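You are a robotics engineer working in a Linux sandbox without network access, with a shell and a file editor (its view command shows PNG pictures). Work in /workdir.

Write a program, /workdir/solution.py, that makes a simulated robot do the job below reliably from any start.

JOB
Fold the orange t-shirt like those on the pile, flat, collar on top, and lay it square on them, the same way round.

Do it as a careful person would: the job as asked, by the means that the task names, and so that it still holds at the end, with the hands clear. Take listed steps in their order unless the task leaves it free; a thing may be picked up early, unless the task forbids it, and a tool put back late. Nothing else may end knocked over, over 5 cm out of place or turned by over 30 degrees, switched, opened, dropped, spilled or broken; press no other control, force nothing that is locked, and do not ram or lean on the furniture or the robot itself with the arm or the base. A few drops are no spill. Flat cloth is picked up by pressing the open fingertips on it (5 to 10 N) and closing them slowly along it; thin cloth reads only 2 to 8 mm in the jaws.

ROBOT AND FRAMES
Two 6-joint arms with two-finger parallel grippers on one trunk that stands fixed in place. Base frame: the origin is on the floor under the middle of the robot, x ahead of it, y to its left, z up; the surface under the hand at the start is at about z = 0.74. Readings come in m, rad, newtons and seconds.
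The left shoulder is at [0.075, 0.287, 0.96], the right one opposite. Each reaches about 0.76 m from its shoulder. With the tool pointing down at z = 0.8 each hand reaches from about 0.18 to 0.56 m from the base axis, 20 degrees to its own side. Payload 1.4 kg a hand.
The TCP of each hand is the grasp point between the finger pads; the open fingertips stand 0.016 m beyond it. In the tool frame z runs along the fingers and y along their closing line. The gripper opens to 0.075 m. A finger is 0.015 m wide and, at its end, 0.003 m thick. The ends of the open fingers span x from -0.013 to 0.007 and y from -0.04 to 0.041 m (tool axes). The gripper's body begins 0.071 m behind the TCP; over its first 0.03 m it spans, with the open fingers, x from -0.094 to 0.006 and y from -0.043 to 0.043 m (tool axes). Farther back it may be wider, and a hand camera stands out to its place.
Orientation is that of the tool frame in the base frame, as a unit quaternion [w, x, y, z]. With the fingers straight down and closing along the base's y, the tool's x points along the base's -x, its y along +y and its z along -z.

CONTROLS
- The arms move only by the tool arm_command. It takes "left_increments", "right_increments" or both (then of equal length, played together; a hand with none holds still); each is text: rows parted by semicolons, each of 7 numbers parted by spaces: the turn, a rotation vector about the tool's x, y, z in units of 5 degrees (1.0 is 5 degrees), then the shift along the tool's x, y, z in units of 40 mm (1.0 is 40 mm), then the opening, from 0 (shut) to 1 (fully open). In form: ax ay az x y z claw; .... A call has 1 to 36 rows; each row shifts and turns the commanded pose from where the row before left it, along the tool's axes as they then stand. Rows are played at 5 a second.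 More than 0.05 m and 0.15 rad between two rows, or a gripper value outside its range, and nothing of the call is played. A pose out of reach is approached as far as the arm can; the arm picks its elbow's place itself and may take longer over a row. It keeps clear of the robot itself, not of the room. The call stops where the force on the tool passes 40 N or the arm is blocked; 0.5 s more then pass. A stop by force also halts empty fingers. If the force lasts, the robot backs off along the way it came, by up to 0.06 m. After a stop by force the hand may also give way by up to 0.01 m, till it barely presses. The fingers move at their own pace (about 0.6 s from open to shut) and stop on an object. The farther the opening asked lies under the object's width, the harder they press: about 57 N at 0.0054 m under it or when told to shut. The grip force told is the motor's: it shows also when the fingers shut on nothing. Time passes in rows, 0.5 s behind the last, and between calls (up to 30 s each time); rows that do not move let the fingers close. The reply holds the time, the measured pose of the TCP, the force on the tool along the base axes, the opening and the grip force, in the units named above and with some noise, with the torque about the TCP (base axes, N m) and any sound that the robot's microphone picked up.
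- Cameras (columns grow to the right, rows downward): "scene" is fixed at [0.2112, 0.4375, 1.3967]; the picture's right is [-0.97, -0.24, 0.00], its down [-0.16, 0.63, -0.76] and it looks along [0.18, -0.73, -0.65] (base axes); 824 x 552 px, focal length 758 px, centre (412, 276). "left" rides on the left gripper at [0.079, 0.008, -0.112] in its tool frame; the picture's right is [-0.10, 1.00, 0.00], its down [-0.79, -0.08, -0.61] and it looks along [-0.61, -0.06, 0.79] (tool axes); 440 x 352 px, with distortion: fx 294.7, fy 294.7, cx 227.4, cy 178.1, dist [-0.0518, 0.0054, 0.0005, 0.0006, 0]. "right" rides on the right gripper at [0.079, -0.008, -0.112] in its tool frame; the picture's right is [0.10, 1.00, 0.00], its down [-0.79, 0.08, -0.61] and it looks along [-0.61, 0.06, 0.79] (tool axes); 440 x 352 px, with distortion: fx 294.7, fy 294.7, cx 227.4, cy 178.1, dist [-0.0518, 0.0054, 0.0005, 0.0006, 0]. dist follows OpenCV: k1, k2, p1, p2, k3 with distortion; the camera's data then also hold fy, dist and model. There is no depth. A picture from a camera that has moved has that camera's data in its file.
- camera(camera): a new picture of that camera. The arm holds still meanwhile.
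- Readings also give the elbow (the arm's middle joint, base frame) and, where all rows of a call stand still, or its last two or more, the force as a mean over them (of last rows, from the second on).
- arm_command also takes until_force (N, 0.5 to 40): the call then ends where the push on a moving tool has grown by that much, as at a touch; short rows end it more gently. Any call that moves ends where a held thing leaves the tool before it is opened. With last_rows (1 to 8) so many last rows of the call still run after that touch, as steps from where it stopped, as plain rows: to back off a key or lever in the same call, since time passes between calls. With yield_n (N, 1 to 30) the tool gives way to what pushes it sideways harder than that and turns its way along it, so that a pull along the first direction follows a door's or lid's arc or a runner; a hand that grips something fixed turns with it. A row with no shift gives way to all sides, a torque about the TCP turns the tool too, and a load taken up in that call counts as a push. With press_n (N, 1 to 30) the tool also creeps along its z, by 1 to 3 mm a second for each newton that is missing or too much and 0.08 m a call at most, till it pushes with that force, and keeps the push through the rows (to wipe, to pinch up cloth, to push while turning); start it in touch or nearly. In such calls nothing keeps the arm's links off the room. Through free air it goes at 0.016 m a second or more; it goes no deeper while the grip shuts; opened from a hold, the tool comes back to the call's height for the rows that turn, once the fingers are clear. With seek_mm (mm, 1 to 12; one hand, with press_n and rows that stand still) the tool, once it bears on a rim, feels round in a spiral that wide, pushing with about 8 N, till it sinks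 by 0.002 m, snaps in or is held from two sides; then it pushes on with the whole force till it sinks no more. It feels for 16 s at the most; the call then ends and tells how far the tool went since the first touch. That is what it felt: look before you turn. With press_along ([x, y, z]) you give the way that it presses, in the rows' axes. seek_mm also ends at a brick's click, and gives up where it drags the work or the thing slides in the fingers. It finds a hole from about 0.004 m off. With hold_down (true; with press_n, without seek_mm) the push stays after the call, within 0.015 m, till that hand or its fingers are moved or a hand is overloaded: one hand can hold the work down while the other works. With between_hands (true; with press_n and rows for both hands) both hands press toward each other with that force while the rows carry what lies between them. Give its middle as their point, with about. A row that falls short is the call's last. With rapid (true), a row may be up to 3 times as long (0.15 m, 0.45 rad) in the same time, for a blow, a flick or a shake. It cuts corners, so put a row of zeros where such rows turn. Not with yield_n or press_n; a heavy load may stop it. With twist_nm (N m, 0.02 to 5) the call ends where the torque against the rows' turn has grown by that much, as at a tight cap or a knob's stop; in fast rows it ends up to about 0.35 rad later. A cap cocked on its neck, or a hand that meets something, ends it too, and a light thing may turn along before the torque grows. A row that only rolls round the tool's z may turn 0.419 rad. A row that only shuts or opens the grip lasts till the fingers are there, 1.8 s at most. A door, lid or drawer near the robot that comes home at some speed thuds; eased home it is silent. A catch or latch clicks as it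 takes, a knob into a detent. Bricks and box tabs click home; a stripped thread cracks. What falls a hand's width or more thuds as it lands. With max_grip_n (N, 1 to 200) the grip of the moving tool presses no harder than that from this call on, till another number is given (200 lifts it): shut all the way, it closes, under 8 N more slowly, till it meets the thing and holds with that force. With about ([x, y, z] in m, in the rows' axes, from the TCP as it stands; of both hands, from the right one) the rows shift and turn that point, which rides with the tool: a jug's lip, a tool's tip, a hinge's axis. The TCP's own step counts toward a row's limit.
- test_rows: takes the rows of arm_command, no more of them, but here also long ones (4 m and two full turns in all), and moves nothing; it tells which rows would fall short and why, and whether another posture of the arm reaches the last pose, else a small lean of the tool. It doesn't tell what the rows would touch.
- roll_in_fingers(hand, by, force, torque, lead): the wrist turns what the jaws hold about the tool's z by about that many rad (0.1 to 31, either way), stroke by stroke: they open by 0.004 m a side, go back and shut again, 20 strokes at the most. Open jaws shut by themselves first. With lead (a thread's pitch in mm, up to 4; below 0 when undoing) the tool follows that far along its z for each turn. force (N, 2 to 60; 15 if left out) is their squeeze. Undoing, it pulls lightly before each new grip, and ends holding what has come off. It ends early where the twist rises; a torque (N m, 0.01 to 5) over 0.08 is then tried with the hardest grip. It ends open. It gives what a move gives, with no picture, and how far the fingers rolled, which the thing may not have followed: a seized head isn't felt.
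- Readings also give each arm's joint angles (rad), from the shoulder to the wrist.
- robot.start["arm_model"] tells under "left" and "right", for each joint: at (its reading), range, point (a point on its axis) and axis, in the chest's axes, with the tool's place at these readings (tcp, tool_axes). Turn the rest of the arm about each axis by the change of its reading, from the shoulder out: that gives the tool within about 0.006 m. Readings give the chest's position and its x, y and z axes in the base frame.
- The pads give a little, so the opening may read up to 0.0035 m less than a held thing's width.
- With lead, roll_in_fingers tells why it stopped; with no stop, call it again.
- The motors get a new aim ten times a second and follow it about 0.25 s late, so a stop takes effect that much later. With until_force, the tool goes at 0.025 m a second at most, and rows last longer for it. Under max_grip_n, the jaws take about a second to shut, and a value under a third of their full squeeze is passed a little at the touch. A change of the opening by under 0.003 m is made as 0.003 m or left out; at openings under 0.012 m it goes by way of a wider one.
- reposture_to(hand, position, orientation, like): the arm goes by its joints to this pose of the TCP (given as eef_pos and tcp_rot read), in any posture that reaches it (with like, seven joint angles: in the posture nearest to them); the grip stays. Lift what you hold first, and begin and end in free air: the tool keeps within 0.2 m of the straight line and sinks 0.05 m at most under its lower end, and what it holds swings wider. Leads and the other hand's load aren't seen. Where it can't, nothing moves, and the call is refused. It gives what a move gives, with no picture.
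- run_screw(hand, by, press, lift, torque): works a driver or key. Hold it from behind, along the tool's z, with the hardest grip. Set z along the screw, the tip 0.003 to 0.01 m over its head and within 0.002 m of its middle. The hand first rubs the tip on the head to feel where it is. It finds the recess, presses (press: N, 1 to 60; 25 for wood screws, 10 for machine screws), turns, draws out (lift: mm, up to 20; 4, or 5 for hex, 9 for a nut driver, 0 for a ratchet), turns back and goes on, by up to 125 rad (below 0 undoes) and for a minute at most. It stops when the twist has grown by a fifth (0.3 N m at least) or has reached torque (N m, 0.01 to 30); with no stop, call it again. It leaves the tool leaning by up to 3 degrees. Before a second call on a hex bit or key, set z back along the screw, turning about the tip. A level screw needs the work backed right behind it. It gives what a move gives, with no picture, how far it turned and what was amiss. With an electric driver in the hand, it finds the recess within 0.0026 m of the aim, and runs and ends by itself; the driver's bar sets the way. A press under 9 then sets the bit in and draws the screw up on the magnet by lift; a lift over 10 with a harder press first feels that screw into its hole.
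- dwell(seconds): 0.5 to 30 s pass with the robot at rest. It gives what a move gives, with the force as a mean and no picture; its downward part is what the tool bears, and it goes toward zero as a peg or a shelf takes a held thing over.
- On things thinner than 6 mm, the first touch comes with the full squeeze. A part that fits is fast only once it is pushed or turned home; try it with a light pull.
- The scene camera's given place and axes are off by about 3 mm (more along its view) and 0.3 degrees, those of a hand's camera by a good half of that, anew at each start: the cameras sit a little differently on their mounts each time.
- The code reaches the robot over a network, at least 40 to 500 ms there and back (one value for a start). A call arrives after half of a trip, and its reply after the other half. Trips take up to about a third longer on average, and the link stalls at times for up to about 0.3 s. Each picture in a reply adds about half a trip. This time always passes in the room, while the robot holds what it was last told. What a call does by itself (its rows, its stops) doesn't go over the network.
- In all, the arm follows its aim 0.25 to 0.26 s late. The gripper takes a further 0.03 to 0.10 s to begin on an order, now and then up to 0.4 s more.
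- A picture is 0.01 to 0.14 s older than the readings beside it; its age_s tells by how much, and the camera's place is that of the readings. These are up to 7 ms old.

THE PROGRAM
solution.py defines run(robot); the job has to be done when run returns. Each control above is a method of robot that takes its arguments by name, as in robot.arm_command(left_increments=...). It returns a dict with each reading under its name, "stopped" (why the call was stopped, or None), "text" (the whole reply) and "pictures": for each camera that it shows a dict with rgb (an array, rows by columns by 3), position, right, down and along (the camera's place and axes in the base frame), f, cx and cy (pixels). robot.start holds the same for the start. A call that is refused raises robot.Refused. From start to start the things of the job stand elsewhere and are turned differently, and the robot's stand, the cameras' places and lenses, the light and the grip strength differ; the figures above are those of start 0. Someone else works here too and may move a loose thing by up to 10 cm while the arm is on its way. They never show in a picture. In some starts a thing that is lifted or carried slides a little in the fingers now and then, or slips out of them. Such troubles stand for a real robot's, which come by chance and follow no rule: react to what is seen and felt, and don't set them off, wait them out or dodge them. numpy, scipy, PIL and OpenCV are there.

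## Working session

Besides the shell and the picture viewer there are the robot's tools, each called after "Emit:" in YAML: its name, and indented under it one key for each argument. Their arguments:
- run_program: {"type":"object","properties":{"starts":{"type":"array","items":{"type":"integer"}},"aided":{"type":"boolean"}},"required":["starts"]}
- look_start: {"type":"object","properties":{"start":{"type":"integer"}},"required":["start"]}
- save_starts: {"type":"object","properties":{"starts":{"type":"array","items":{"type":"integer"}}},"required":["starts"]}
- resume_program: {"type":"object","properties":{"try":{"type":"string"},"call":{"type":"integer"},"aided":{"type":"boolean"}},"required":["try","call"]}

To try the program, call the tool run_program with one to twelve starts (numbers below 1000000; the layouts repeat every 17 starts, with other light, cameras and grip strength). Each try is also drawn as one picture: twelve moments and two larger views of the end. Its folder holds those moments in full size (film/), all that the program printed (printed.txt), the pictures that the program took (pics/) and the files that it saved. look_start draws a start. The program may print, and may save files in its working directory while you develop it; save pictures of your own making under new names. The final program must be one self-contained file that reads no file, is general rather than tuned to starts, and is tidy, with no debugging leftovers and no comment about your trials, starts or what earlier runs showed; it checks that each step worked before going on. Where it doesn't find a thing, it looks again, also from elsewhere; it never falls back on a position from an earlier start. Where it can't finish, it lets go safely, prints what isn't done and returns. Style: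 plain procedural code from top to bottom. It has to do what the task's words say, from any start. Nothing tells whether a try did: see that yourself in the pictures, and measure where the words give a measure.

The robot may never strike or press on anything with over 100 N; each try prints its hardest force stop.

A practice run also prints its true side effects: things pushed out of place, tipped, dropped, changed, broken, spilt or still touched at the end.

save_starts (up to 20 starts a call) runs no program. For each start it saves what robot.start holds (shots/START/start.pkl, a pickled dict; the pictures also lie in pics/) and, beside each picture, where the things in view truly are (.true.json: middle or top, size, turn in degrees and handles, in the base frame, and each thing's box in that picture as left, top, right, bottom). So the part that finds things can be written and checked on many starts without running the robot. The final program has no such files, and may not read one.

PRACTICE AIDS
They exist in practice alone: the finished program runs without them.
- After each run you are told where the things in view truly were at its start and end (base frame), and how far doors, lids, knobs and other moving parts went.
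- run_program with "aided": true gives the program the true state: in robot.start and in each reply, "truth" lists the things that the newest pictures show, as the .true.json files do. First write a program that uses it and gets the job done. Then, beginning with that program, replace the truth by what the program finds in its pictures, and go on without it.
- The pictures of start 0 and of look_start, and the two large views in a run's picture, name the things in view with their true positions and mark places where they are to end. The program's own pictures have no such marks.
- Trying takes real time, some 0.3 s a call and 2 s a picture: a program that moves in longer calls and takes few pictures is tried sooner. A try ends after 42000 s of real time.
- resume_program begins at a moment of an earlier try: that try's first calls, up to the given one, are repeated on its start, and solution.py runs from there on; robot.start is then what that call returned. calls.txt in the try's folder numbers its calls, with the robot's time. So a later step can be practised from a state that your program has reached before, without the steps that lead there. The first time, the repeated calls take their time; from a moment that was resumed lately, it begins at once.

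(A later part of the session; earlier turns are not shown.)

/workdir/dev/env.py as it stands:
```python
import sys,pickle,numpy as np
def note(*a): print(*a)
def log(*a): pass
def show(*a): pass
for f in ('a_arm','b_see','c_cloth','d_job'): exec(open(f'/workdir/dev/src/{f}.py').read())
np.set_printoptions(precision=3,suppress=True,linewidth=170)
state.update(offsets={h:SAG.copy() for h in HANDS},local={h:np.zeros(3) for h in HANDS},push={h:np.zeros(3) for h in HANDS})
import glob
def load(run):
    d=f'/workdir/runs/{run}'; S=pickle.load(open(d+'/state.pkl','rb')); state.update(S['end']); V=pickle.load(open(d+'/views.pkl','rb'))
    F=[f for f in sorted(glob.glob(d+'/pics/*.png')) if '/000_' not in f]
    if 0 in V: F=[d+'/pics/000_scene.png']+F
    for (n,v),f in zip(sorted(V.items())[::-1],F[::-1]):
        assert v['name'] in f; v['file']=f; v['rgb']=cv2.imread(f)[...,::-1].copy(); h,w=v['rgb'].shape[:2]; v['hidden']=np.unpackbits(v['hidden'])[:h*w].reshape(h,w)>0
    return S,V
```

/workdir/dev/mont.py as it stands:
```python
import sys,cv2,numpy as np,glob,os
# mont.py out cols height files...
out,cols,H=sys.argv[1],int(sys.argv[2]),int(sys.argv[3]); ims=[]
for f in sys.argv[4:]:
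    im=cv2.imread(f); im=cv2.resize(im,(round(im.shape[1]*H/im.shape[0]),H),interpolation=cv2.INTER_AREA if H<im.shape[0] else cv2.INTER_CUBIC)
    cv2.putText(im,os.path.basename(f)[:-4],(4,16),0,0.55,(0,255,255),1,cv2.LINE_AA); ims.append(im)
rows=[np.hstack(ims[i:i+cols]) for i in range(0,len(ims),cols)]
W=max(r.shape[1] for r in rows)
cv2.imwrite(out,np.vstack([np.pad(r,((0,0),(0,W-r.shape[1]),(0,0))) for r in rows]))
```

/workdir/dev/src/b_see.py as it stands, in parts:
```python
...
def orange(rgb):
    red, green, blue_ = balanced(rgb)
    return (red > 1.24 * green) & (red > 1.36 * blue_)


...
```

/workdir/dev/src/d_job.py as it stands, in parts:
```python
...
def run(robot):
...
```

Emit:
run_program:
  starts: [150,151,152,153,154,155,156,157,158,159,160,161]

```text
start 150: the program ran to its end; ended at 269 s after 109 calls; force stops 0; side effects: none; picture: runs/091_start150/film.png
truly, at the start (base frame, m): orange t-shirt middle [0.443, -0.125, 0.742], its own corners (two of the hem, then the upper outer ends) [[0.194, -0.322, 0.742], [0.173, 0.043, 0.743], [0.554, 0.157, 0.743], [0.585, -0.391, 0.743]], the middle of its top edge [0.667, -0.112, 0.742], 100% lying open; folded blue t-shirt middle [0.461, 0.351, 0.771], turned -99.0 degrees; folded grey t-shirt middle [0.462, 0.345, 0.75], turned -100.0 degrees
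truly, at the end (base frame, m): orange t-shirt middle [0.462, 0.354, 0.795], its own corners (two of the hem, then the upper outer ends) [[0.563, 0.348, 0.792], [0.564, 0.34, 0.792], [0.522, 0.389, 0.801], [0.442, 0.339, 0.8]], the middle of its top edge [0.556, 0.327, 0.792], 25% lying open; folded blue t-shirt middle [0.461, 0.351, 0.771], turned -99.0 degrees; folded grey t-shirt middle [0.462, 0.345, 0.75], turned -100.0 degrees
The t-shirt lies folded on the pile.

start 151: the program ran to its end; ended at 283 s after 107 calls; force stops 0; side effects: none; picture: runs/091_start151/film.png
truly, at the start (base frame, m): orange t-shirt middle [0.493, -0.005, 0.742], its own corners (two of the hem, then the upper outer ends) [[0.231, -0.184, 0.742], [0.236, 0.181, 0.743], [0.624, 0.267, 0.743], [0.616, -0.282, 0.743]], the middle of its top edge [0.717, -0.009, 0.742], 100% lying open; folded blue t-shirt middle [0.515, 0.451, 0.771], turned -72.0 degrees
truly, at the end (base frame, m): orange t-shirt middle [0.505, 0.449, 0.793], its own corners (two of the hem, then the upper outer ends) [[0.612, 0.508, 0.793], [0.624, 0.485, 0.792], [0.515, 0.508, 0.794], [0.526, 0.42, 0.79]], the middle of its top edge [0.594, 0.489, 0.787], 26% lying open; folded blue t-shirt middle [0.515, 0.451, 0.771], turned -72.0 degrees; folded grey t-shirt middle [0.517, 0.458, 0.75], turned -74.0 degrees
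The t-shirt lies folded on the pile.

start 152: the program ran to its end; ended at 231 s after 112 calls; force stops 0; side effects: none; picture: runs/091_start152/film.png
truly, at the start (base frame, m): orange t-shirt middle [0.457, -0.112, 0.742], its own corners (two of the hem, then the upper outer ends) [[0.193, -0.289, 0.742], [0.201, 0.075, 0.742], [0.589, 0.159, 0.743], [0.578, -0.389, 0.742]], the middle of its top edge [0.681, -0.117, 0.742], 100% lying open; folded blue t-shirt middle [0.356, 0.334, 0.771], turned -98.0 degrees; folded grey t-shirt middle [0.357, 0.328, 0.75], turned -100.0 degrees
truly, at the end (base frame, m): orange t-shirt middle [0.358, 0.316, 0.793], its own corners (two of the hem, then the upper outer ends) [[0.474, 0.318, 0.796], [0.475, 0.299, 0.797], [0.404, 0.366, 0.796], [0.342, 0.3, 0.795]], the middle of its top edge [0.453, 0.318, 0.79], 25% lying open; folded blue t-shirt middle [0.356, 0.334, 0.771], turned -98.0 degrees; folded grey t-shirt middle [0.357, 0.328, 0.75], turned -100.0 degrees
The t-shirt lies folded on the pile.

start 153: the program ran to its end; ended at 257 s after 109 calls; force stops 0; side effects: none; picture: runs/091_start153/film.png
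truly, at the start (base frame, m): orange t-shirt middle [0.457, -0.049, 0.742], its own corners (two of the hem, then the upper outer ends) [[0.19, -0.221, 0.742], [0.205, 0.144, 0.742], [0.594, 0.221, 0.743], [0.573, -0.328, 0.743]], the middle of its top edge [0.681, -0.057, 0.742], 100% lying open; folded blue t-shirt middle [0.383, 0.349, 0.771], turned -95.0 degrees; folded grey t-shirt middle [0.383, 0.346, 0.75], turned -96.0 degrees
truly, at the end (base frame, m): orange t-shirt middle [0.383, 0.354, 0.793], its own corners (two of the hem, then the upper outer ends) [[0.493, 0.36, 0.792], [0.491, 0.338, 0.796], [0.447, 0.369, 0.797], [0.419, 0.318, 0.79]], the middle of its top edge [0.492, 0.344, 0.798], 27% lying open; folded blue t-shirt middle [0.38, 0.364, 0.771], turned -92.0 degrees
The t-shirt lies folded on the pile.

start 154: the program ran to its end; ended at 273 s after 106 calls; force stops 0; side effects: none; picture: runs/091_start154/film.png
truly, at the start (base frame, m): orange t-shirt middle [0.442, -0.038, 0.742], its own corners (two of the hem, then the upper outer ends) [[0.187, -0.227, 0.742], [0.178, 0.138, 0.742], [0.562, 0.24, 0.743], [0.576, -0.309, 0.743]], the middle of its top edge [0.666, -0.032, 0.742], 100% lying open; folded blue t-shirt middle [0.422, 0.395, 0.771], turned -94.0 degrees; folded grey t-shirt middle [0.422, 0.392, 0.75], turned -96.0 degrees
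truly, at the end (base frame, m): orange t-shirt middle [0.415, 0.399, 0.794], its own corners (two of the hem, then the upper outer ends) [[0.528, 0.411, 0.791], [0.524, 0.377, 0.791], [0.466, 0.44, 0.795], [0.415, 0.37, 0.79]], the middle of its top edge [0.522, 0.386, 0.792], 25% lying open; folded blue t-shirt middle [0.419, 0.405, 0.771], turned -94.0 degrees; folded grey t-shirt middle [0.422, 0.392, 0.75], turned -96.0 degrees
The t-shirt lies folded on the pile.

start 155: the program ran to its end; ended at 235 s after 110 calls; force stops 0; side effects: none; picture: runs/091_start155/film.png
truly, at the start (base frame, m): orange t-shirt middle [0.436, -0.041, 0.742], its own corners (two of the hem, then the upper outer ends) [[0.176, -0.223, 0.742], [0.177, 0.142, 0.743], [0.563, 0.233, 0.743], [0.562, -0.316, 0.743]], the middle of its top edge [0.66, -0.042, 0.742], 100% lying open; folded blue t-shirt middle [0.388, 0.411, 0.771], turned -61.0 degrees; folded grey t-shirt middle [0.388, 0.412, 0.75], turned -63.0 degrees
truly, at the end (base frame, m): orange t-shirt middle [0.378, 0.416, 0.793], its own corners (two of the hem, then the upper outer ends) [[0.468, 0.497, 0.795], [0.479, 0.471, 0.797], [0.395, 0.486, 0.797], [0.391, 0.389, 0.79]], the middle of its top edge [0.469, 0.476, 0.794], 26% lying open; folded blue t-shirt middle [0.372, 0.427, 0.771], turned -58.0 degrees
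The t-shirt lies folded on the pile.

start 156: the program ran to its end; ended at 279 s after 120 calls; force stops 0; side effects: none; picture: runs/091_start156/film.png
truly, at the start (base frame, m): orange t-shirt middle [0.514, -0.114, 0.742], its own corners (two of the hem, then the upper outer ends) [[0.252, -0.293, 0.742], [0.257, 0.071, 0.742], [0.644, 0.158, 0.743], [0.637, -0.39, 0.743]], the middle of its top edge [0.738, -0.117, 0.742], 100% lying open; folded blue t-shirt middle [0.501, 0.345, 0.771], turned -96.0 degrees; folded grey t-shirt middle [0.502, 0.341, 0.75], turned -97.0 degrees
truly, at the end (base frame, m): orange t-shirt middle [0.5, 0.347, 0.794], its own corners (two of the hem, then the upper outer ends) [[0.601, 0.357, 0.791], [0.603, 0.332, 0.791], [0.543, 0.362, 0.789], [0.481, 0.336, 0.79]], the middle of its top edge [0.618, 0.335, 0.786], 27% lying open; folded blue t-shirt middle [0.501, 0.345, 0.771], turned -96.0 degrees; folded grey t-shirt middle [0.502, 0.341, 0.75], turned -97.0 degrees
The t-shirt lies folded on the pile.

start 157: the program ran to its end; ended at 269 s after 121 calls; force stops 0; side effects: none; picture: runs/091_start157/film.png
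truly, at the start (base frame, m): orange t-shirt middle [0.507, 0.004, 0.742], its own corners (two of the hem, then the upper outer ends) [[0.251, -0.184, 0.742], [0.243, 0.18, 0.743], [0.628, 0.281, 0.743], [0.64, -0.268, 0.743]], the middle of its top edge [0.731, 0.009, 0.742], 100% lying open; folded blue t-shirt middle [0.45, 0.527, 0.771], turned -87.0 degrees; folded grey t-shirt middle [0.453, 0.53, 0.75], turned -88.0 degrees
truly, at the end (base frame, m): orange t-shirt middle [0.444, 0.534, 0.794], its own corners (two of the hem, then the upper outer ends) [[0.557, 0.555, 0.795], [0.553, 0.534, 0.793], [0.488, 0.6, 0.797], [0.442, 0.507, 0.797]], the middle of its top edge [0.547, 0.538, 0.794], 24% lying open; folded blue t-shirt middle [0.45, 0.527, 0.771], turned -87.0 degrees; folded grey t-shirt middle [0.453, 0.53, 0.75], turned -88.0 degrees
The t-shirt lies folded on the pile.

start 158: the program ran to its end; ended at 232 s after 112 calls; force stops 0; side effects: none; picture: runs/091_start158/film.png
truly, at the start (base frame, m): orange t-shirt middle [0.437, -0.114, 0.742], its own corners (two of the hem, then the upper outer ends) [[0.185, -0.307, 0.742], [0.17, 0.058, 0.742], [0.552, 0.166, 0.743], [0.575, -0.383, 0.743]], the middle of its top edge [0.661, -0.105, 0.742], 100% lying open; folded blue t-shirt middle [0.362, 0.375, 0.771], turned -90.0 degrees; folded grey t-shirt middle [0.362, 0.376, 0.75], turned -92.0 degrees
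truly, at the end (base frame, m): orange t-shirt middle [0.359, 0.371, 0.794], its own corners (two of the hem, then the upper outer ends) [[0.468, 0.397, 0.789], [0.467, 0.364, 0.792], [0.417, 0.415, 0.801], [0.343, 0.349, 0.795]], the middle of its top edge [0.47, 0.379, 0.79], 25% lying open; folded blue t-shirt middle [0.362, 0.375, 0.771], turned -90.0 degrees
The t-shirt lies folded on the pile.

start 159: the program ran to its end; ended at 235 s after 110 calls; force stops 0; side effects: none; picture: runs/091_start159/film.png
truly, at the start (base frame, m): orange t-shirt middle [0.501, -0.103, 0.742], its own corners (two of the hem, then the upper outer ends) [[0.242, -0.287, 0.742], [0.24, 0.078, 0.743], [0.626, 0.172, 0.743], [0.629, -0.377, 0.743]], the middle of its top edge [0.725, -0.102, 0.742], 100% lying open
truly, at the end (base frame, m): orange t-shirt middle [0.53, 0.382, 0.793], its own corners (two of the hem, then the upper outer ends) [[0.627, 0.346, 0.793], [0.619, 0.335, 0.793], [0.588, 0.403, 0.799], [0.52, 0.356, 0.797]], the middle of its top edge [0.634, 0.337, 0.784], 25% lying open; folded blue t-shirt middle [0.526, 0.375, 0.771], turned -115.0 degrees
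The t-shirt lies folded on the pile.

start 160: the program ran to its end; ended at 233 s after 108 calls; force stops 0; side effects: none; picture: runs/091_start160/film.png
truly, at the start (base frame, m): orange t-shirt middle [0.456, -0.009, 0.742], its own corners (two of the hem, then the upper outer ends) [[0.211, -0.21, 0.742], [0.183, 0.154, 0.742], [0.562, 0.275, 0.743], [0.603, -0.273, 0.743]], the middle of its top edge [0.679, 0.008, 0.742], 100% lying open; folded blue t-shirt middle [0.435, 0.427, 0.771], turned -89.0 degrees; folded grey t-shirt middle [0.435, 0.429, 0.75], turned -90.0 degrees
truly, at the end (base frame, m): orange t-shirt middle [0.426, 0.436, 0.793], its own corners (two of the hem, then the upper outer ends) [[0.535, 0.438, 0.793], [0.544, 0.429, 0.795], [0.462, 0.492, 0.802], [0.421, 0.407, 0.79]], the middle of its top edge [0.535, 0.441, 0.798], 25% lying open; folded blue t-shirt middle [0.431, 0.442, 0.771], turned -86.0 degrees
The t-shirt lies folded on the pile.

start 161: the program ran to its end; ended at 225 s after 109 calls; force stops 0; side effects: none; picture: runs/091_start161/film.png
truly, at the start (base frame, m): orange t-shirt middle [0.452, -0.016, 0.742], its own corners (two of the hem, then the upper outer ends) [[0.175, -0.171, 0.742], [0.212, 0.192, 0.742], [0.606, 0.244, 0.742], [0.55, -0.302, 0.742]], the middle of its top edge [0.675, -0.039, 0.742], 100% lying open; folded blue t-shirt middle [0.303, 0.45, 0.771], turned -76.0 degrees; folded grey t-shirt middle [0.306, 0.457, 0.75], turned -77.0 degrees
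truly, at the end (base frame, m): orange t-shirt middle [0.294, 0.454, 0.793], its own corners (two of the hem, then the upper outer ends) [[0.396, 0.503, 0.791], [0.398, 0.482, 0.791], [0.327, 0.519, 0.795], [0.294, 0.43, 0.79]], the middle of its top edge [0.401, 0.488, 0.796], 26% lying open; folded blue t-shirt middle [0.296, 0.463, 0.771], turned -75.0 degrees; folded grey t-shirt middle [0.306, 0.458, 0.75], turned -77.0 degrees
The t-shirt lies folded on the pile.
```

```bash
cd /workdir/dev && python3 fin2.py /tmp/f.png 400 '091*' && python3 t49.py '091*' && python3 t52.py '091*' 2>&1 | grep -v "^fit"
```

```text
091_start150 [234. 209. 235. 209.  -0. 193. 203. 209.] 
091_start151 [249. 209. 245. 204.   4. 192. 203. 206.] 
091_start152 [242. 213. 244. 210.   1. 195. 207. 204.] 
091_start153 [250. 227. 239. 225.  -6. 198. 214. 223.] 
091_start154 [235. 215. 231. 216.  -2. 191. 204. 215.] 
091_start155 [245. 211. 244. 210.   2. 190. 204. 211.] 
091_start156 [235. 223. 236. 219.  -6. 199. 213. 219.] 
091_start157 [242. 202. 242. 201.   1. 186. 197. 202.] 
091_start158 [244. 215. 244. 215.   1. 199. 211. 215.] 
091_start159 [241. 205. 241. 205.  -0. 187. 199. 205.] 
091_start160 [242. 211. 239. 208.  -4. 196. 207. 205.] 
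091_start161 [242. 214. 237. 212.  -3. 192. 210. 213.] 
mean [242. 213. 240. 211.  -1. 193. 206. 211.] sd [5. 7. 4. 6. 3. 4. 5. 6.]
091_start150 L [ 97 102 101] R [ -96 -103 -109] fold [-111 -106] top [116 119] ext [ 102 -109 -112  122] mid -1 4 [226. 202.]
091_start151 L [ 94 107 113] R [-101  -98  -93] fold [-118 -127] top [129 113] ext [ 113 -101 -127  129] mid 4 -1 [230. 205.]
091_start152 L [71 88 93] R [-126 -121 -113] fold [-104  -97] top [130 133] ext [  94 -126 -105  135] mid -18 16 [231. 206.]
091_start153 L [109 115 114] R [ -90 -101 -110] fold [-116 -102] top [112 129] ext [ 115 -110 -116  129] mid 6 6 [225. 203.]
091_start154 L [ 97 104 108] R [ -95 -103 -109] fold [-116 -106] top [112 114] ext [ 108 -109 -118  116] mid 0 1 [225. 202.]
091_start155 L [ 99 115 122] R [-94 -92 -91] fold [-115 -117] top [117 113] ext [ 122  -94 -121  127] mid 10 0 [229. 205.]
091_start156 L [102 107 107] R [ -96 -107 -113] fold [-109 -107] top [114 119] ext [ 109 -113 -111  124] mid 0 4 [221. 199.]
091_start157 L [101 108 112] R [-87 -91 -90] fold [-119 -116] top [102 108] ext [ 112  -91 -120  123] mid 9 -6 [228. 205.]
091_start158 L [ 94 102 105] R [-106 -111 -112] fold [-115 -110] top [119 116] ext [ 105 -112 -118  128] mid -5 2 [229. 207.]
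091_start159 L [103 107 110] R [-85 -93 -95] fold [-109 -111] top [122 124] ext [ 110  -95 -116  126] mid 8 6 [227. 203.]
091_start160 L [105 112 109] R [-92 -96 -97] fold [-120 -119] top [111 118] ext [ 112  -98 -122  118] mid 7 -2 [233. 207.]
091_start161 L [105 120 121] R [-90 -92 -91] fold [-117 -117] top [107 115] ext [ 122  -92 -122  117] mid 12 -3 [228. 203.]
[  98.  107.  110.  -96. -101. -102. -114. -111.  116.  118.  110. -104. -117.  124.]
[ 9.  8.  8. 10.  9.  9.  5.  8.  8.  7.  8. 10.  6.  5.]
```

View /tmp/f.png

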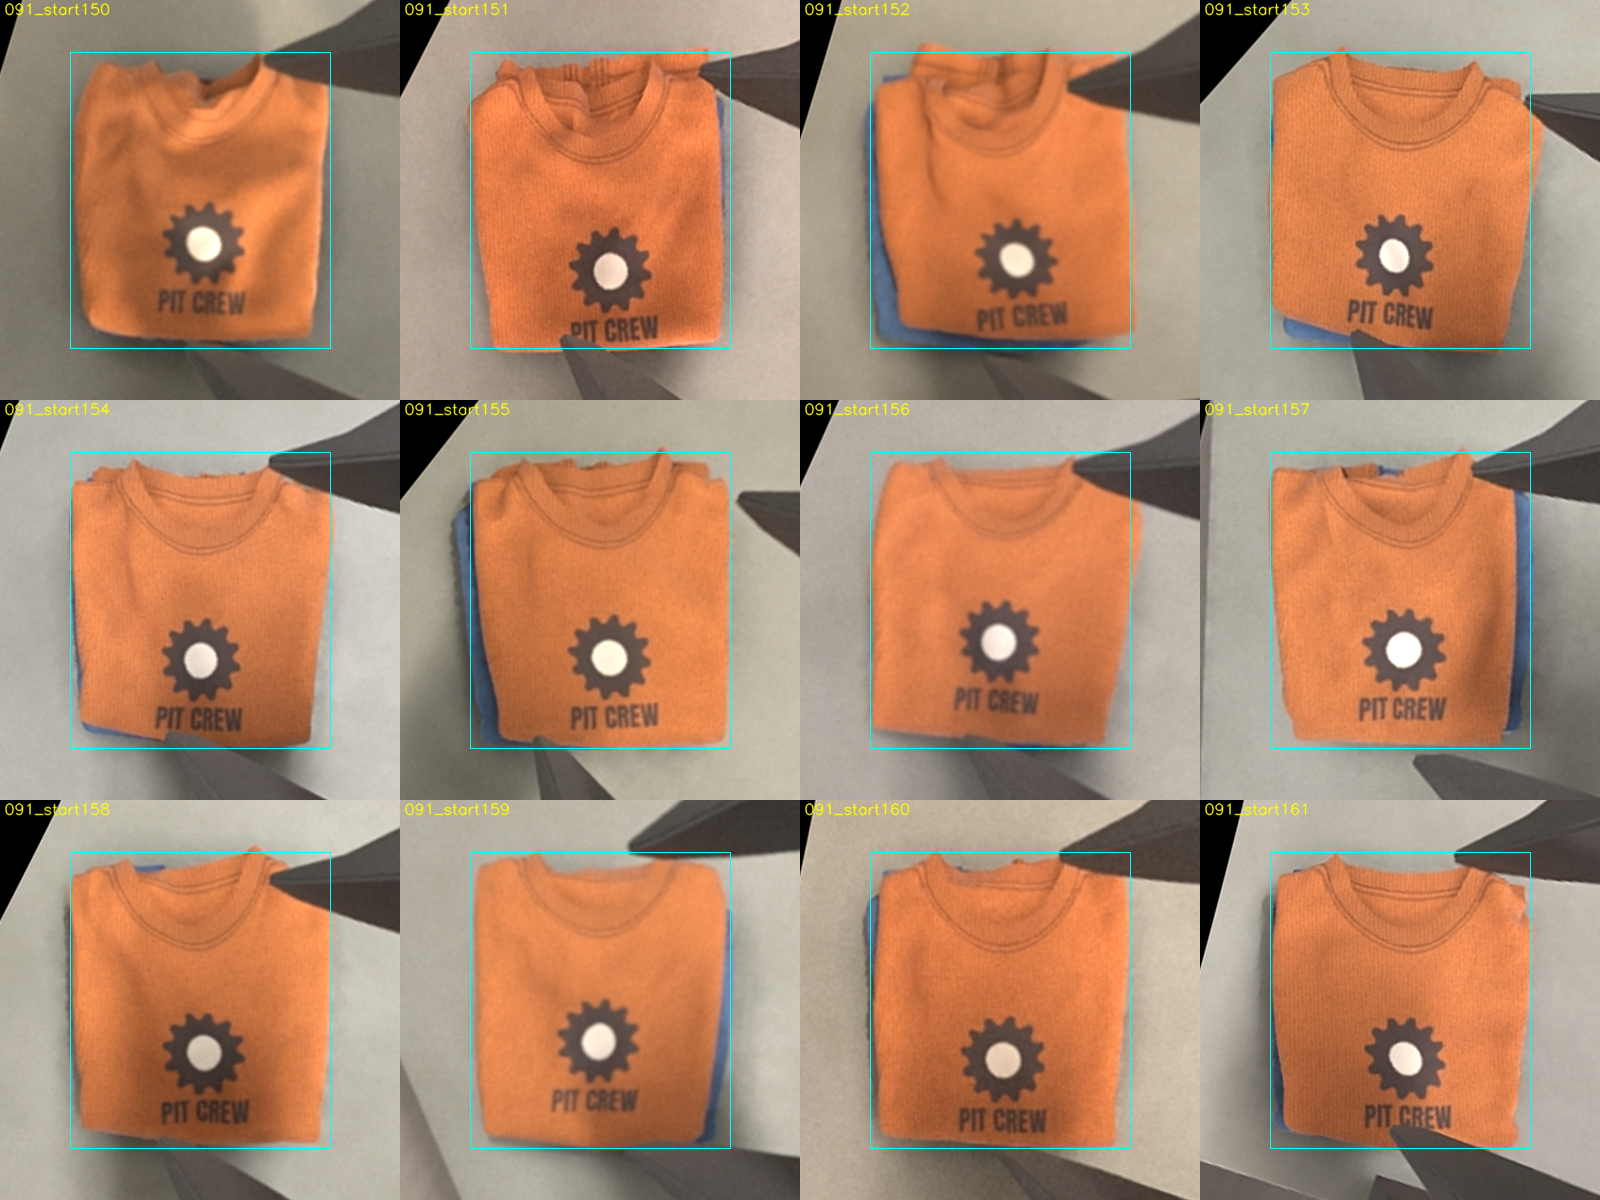

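```bash
cd /workdir/runs && ls 091_start152/film 091_start152/pics | tr '\n' ' '; python3 - <<'E'
import glob,subprocess
fs=[]
for r in ('091_start152','091_start151','091_start150'):
    fs+=sorted(glob.glob(r+'/pics/*_left.png'))[-5:]
subprocess.run(['python3','../dev/mont.py','/tmp/m.png','5','300']+fs)
E
```

```text
091_start152/film: 00_0s.png 01_19s.png 02_33s.png 03_54s.png 04_77s.png 05_89s.png 06_106s.png 07_120s.png 08_152s.png 09_179s.png 10_201s.png 11_231s.png  091_start152/pics: 000_left.json 000_left.png 000_right.json 000_right.png 000_scene.json 000_scene.png 003_left.json 003_left.png 006_left.json 006_left.png 010_right.json 010_right.png 012_right.json 012_right.png 016_left.json 016_left.png 019_left.json 019_left.png 024_right.json 024_right.png 031_left.json 031_left.png 043_left.json 043_left.png 047_right.json 047_right.png 052_left.json 052_left.png 059_right.json 059_right.png 070_left.json 070_left.png 074_right.json 074_right.png 079_left.json 079_left.png 080_right.json 080_right.png 092_left.json 092_left.png 095_right.json 095_right.png 099_left.json 099_left.png 108_left.json 108_left.png 111_left.json 111_left.png 114_left.json 114_left.png 124_left.json 124_left.png 128_left.json 128_left.png 140_left.json 140_left.png 
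```

View /tmp/m.png

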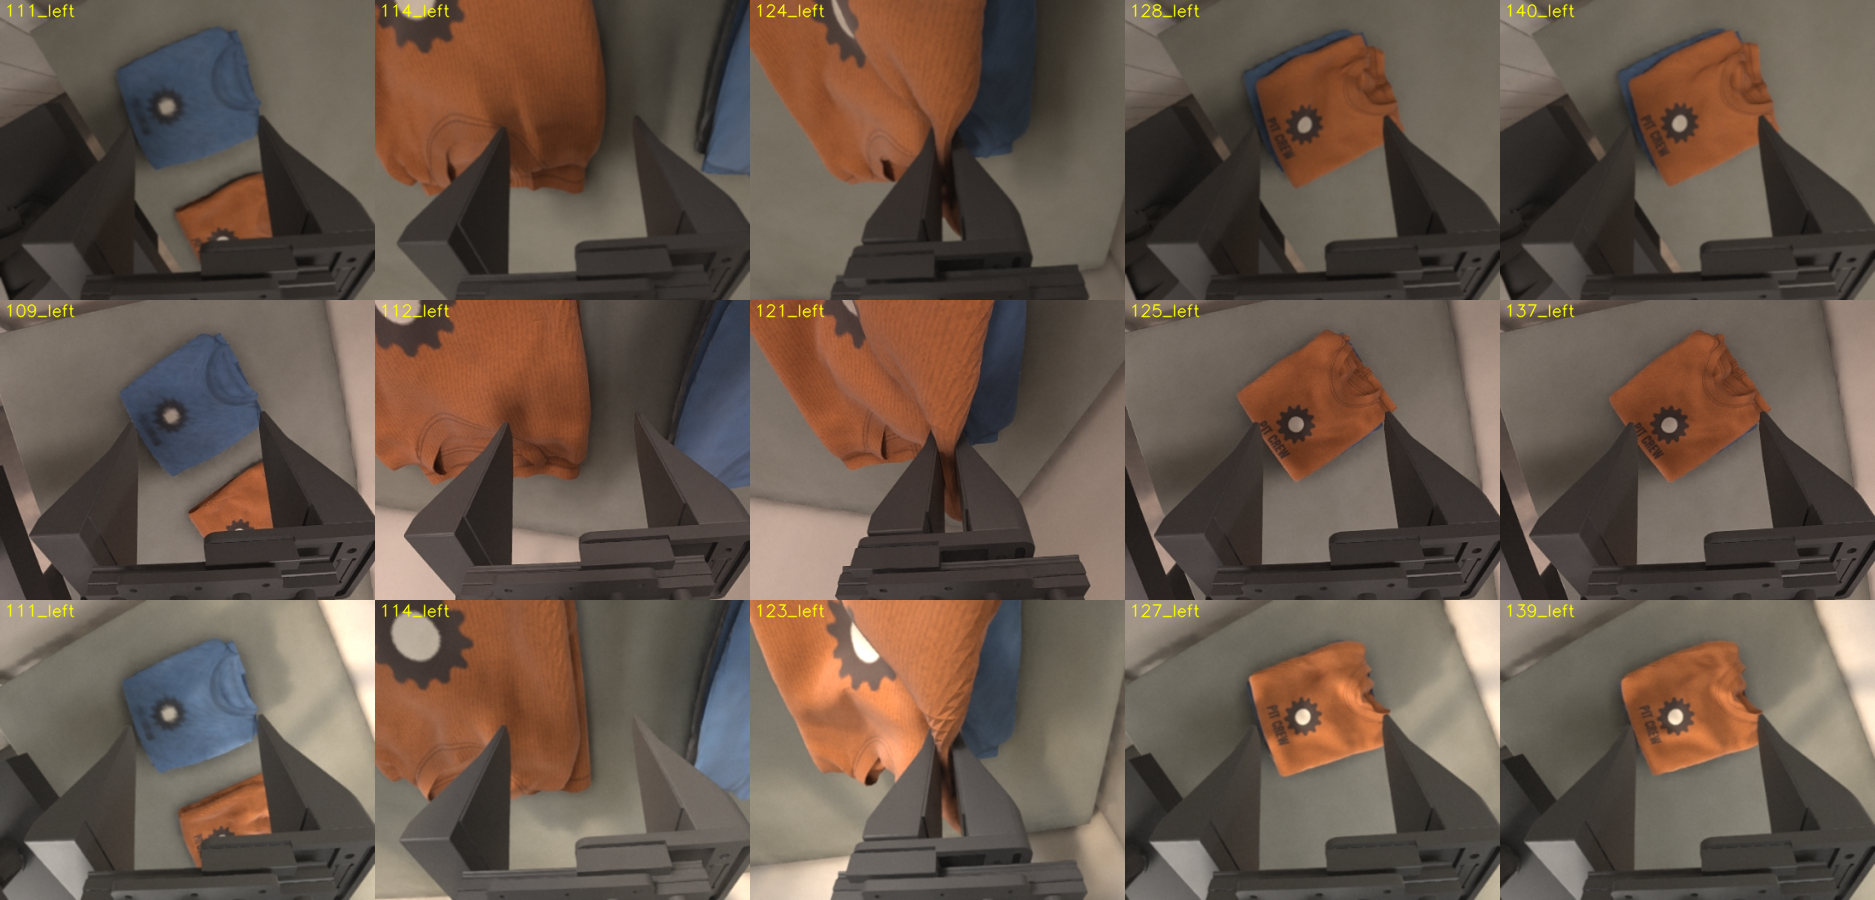

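View /workdir/runs/091_start152/film.png

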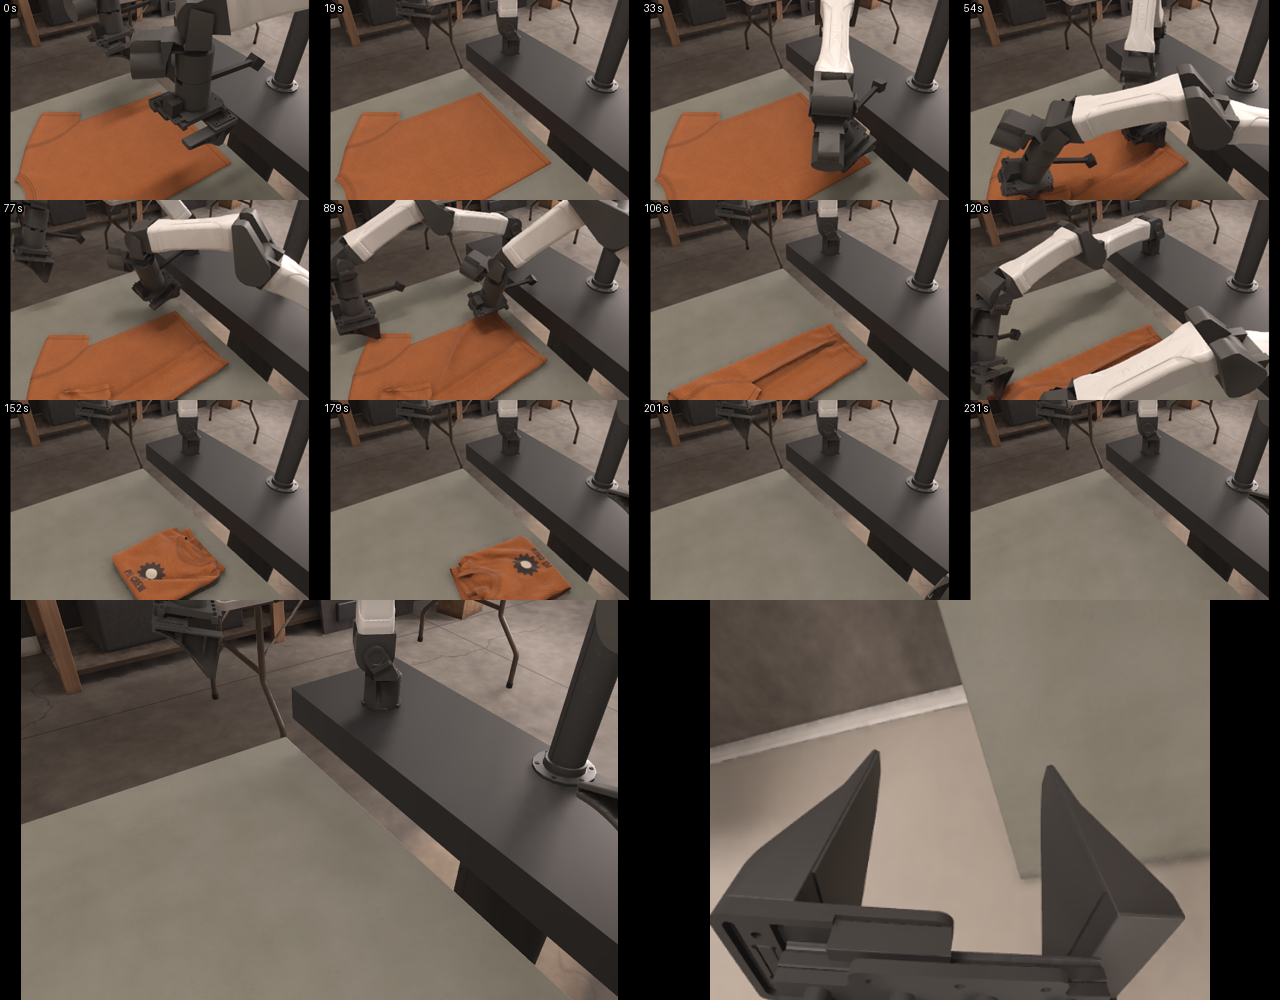

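```bash
cd /workdir/dev && cat > t63.py <<'E'
# t63.py out runs... : the shirt just after the half fold (right camera), cropped
from env import *
import json
ims=[]
for d in [k for a in sys.argv[2:] for k in sorted(glob.glob('/workdir/runs/'+a))]:
    f=sorted(glob.glob(d+'/pics/*_right.png'))[-1]; im=cv2.imread(f); m=orange(im[...,::-1].copy()); ys,xs=np.nonzero(m); cx,cy=int(np.median(xs)),int(np.median(ys))
    im=np.pad(im,((100,100),(100,100),(0,0)))[cy+10:cy+190,cx+5:cx+195]; im=cv2.resize(im,None,fx=2,fy=2,interpolation=cv2.INTER_CUBIC)
    im=np.clip(im*(235.0/np.percentile(im,98)),0,255).astype('u1'); cv2.putText(im,d[-12:],(4,14),0,0.5,(255,255,0),1,cv2.LINE_AA); ims.append(im)
rows=[np.hstack(ims[i:i+4]) for i in range(0,len(ims),4)]; W=max(r.shape[1] for r in rows)
cv2.imwrite(sys.argv[1],np.vstack([np.pad(r,((0,0),(0,W-r.shape[1]),(0,0))) for r in rows]))
E
python3 t63.py /tmp/m.png '091*'
```

```text
(no output)
```

View /tmp/m.png

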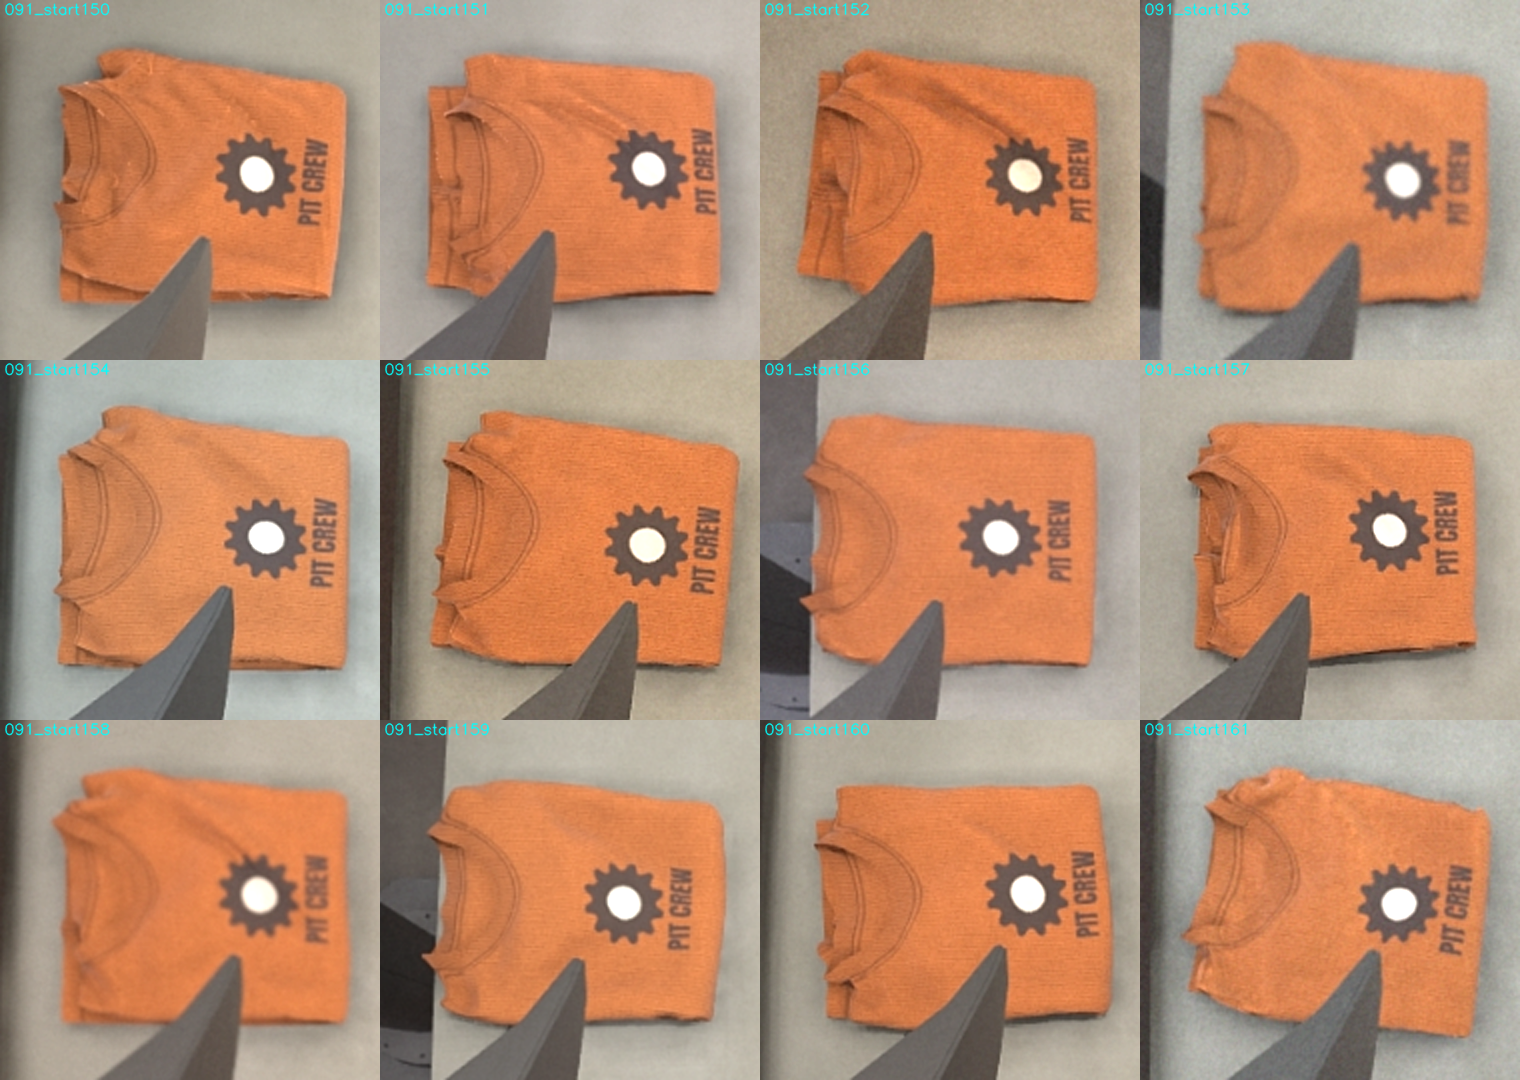

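```bash
cd /workdir/dev && sed -e "s#f=sorted(glob.glob(d+'/pics/\*_right.png'))\[-1\]#f=sorted(glob.glob(d+'/pics/*_left.png'))[-6]#" -e 's/cy+10:cy+190,cx+5:cx+195/cy:cy+200,cx:cx+200/' t63.py > t64.py && python3 t64.py /tmp/m.png '091*'
```

```text
(no output)
```

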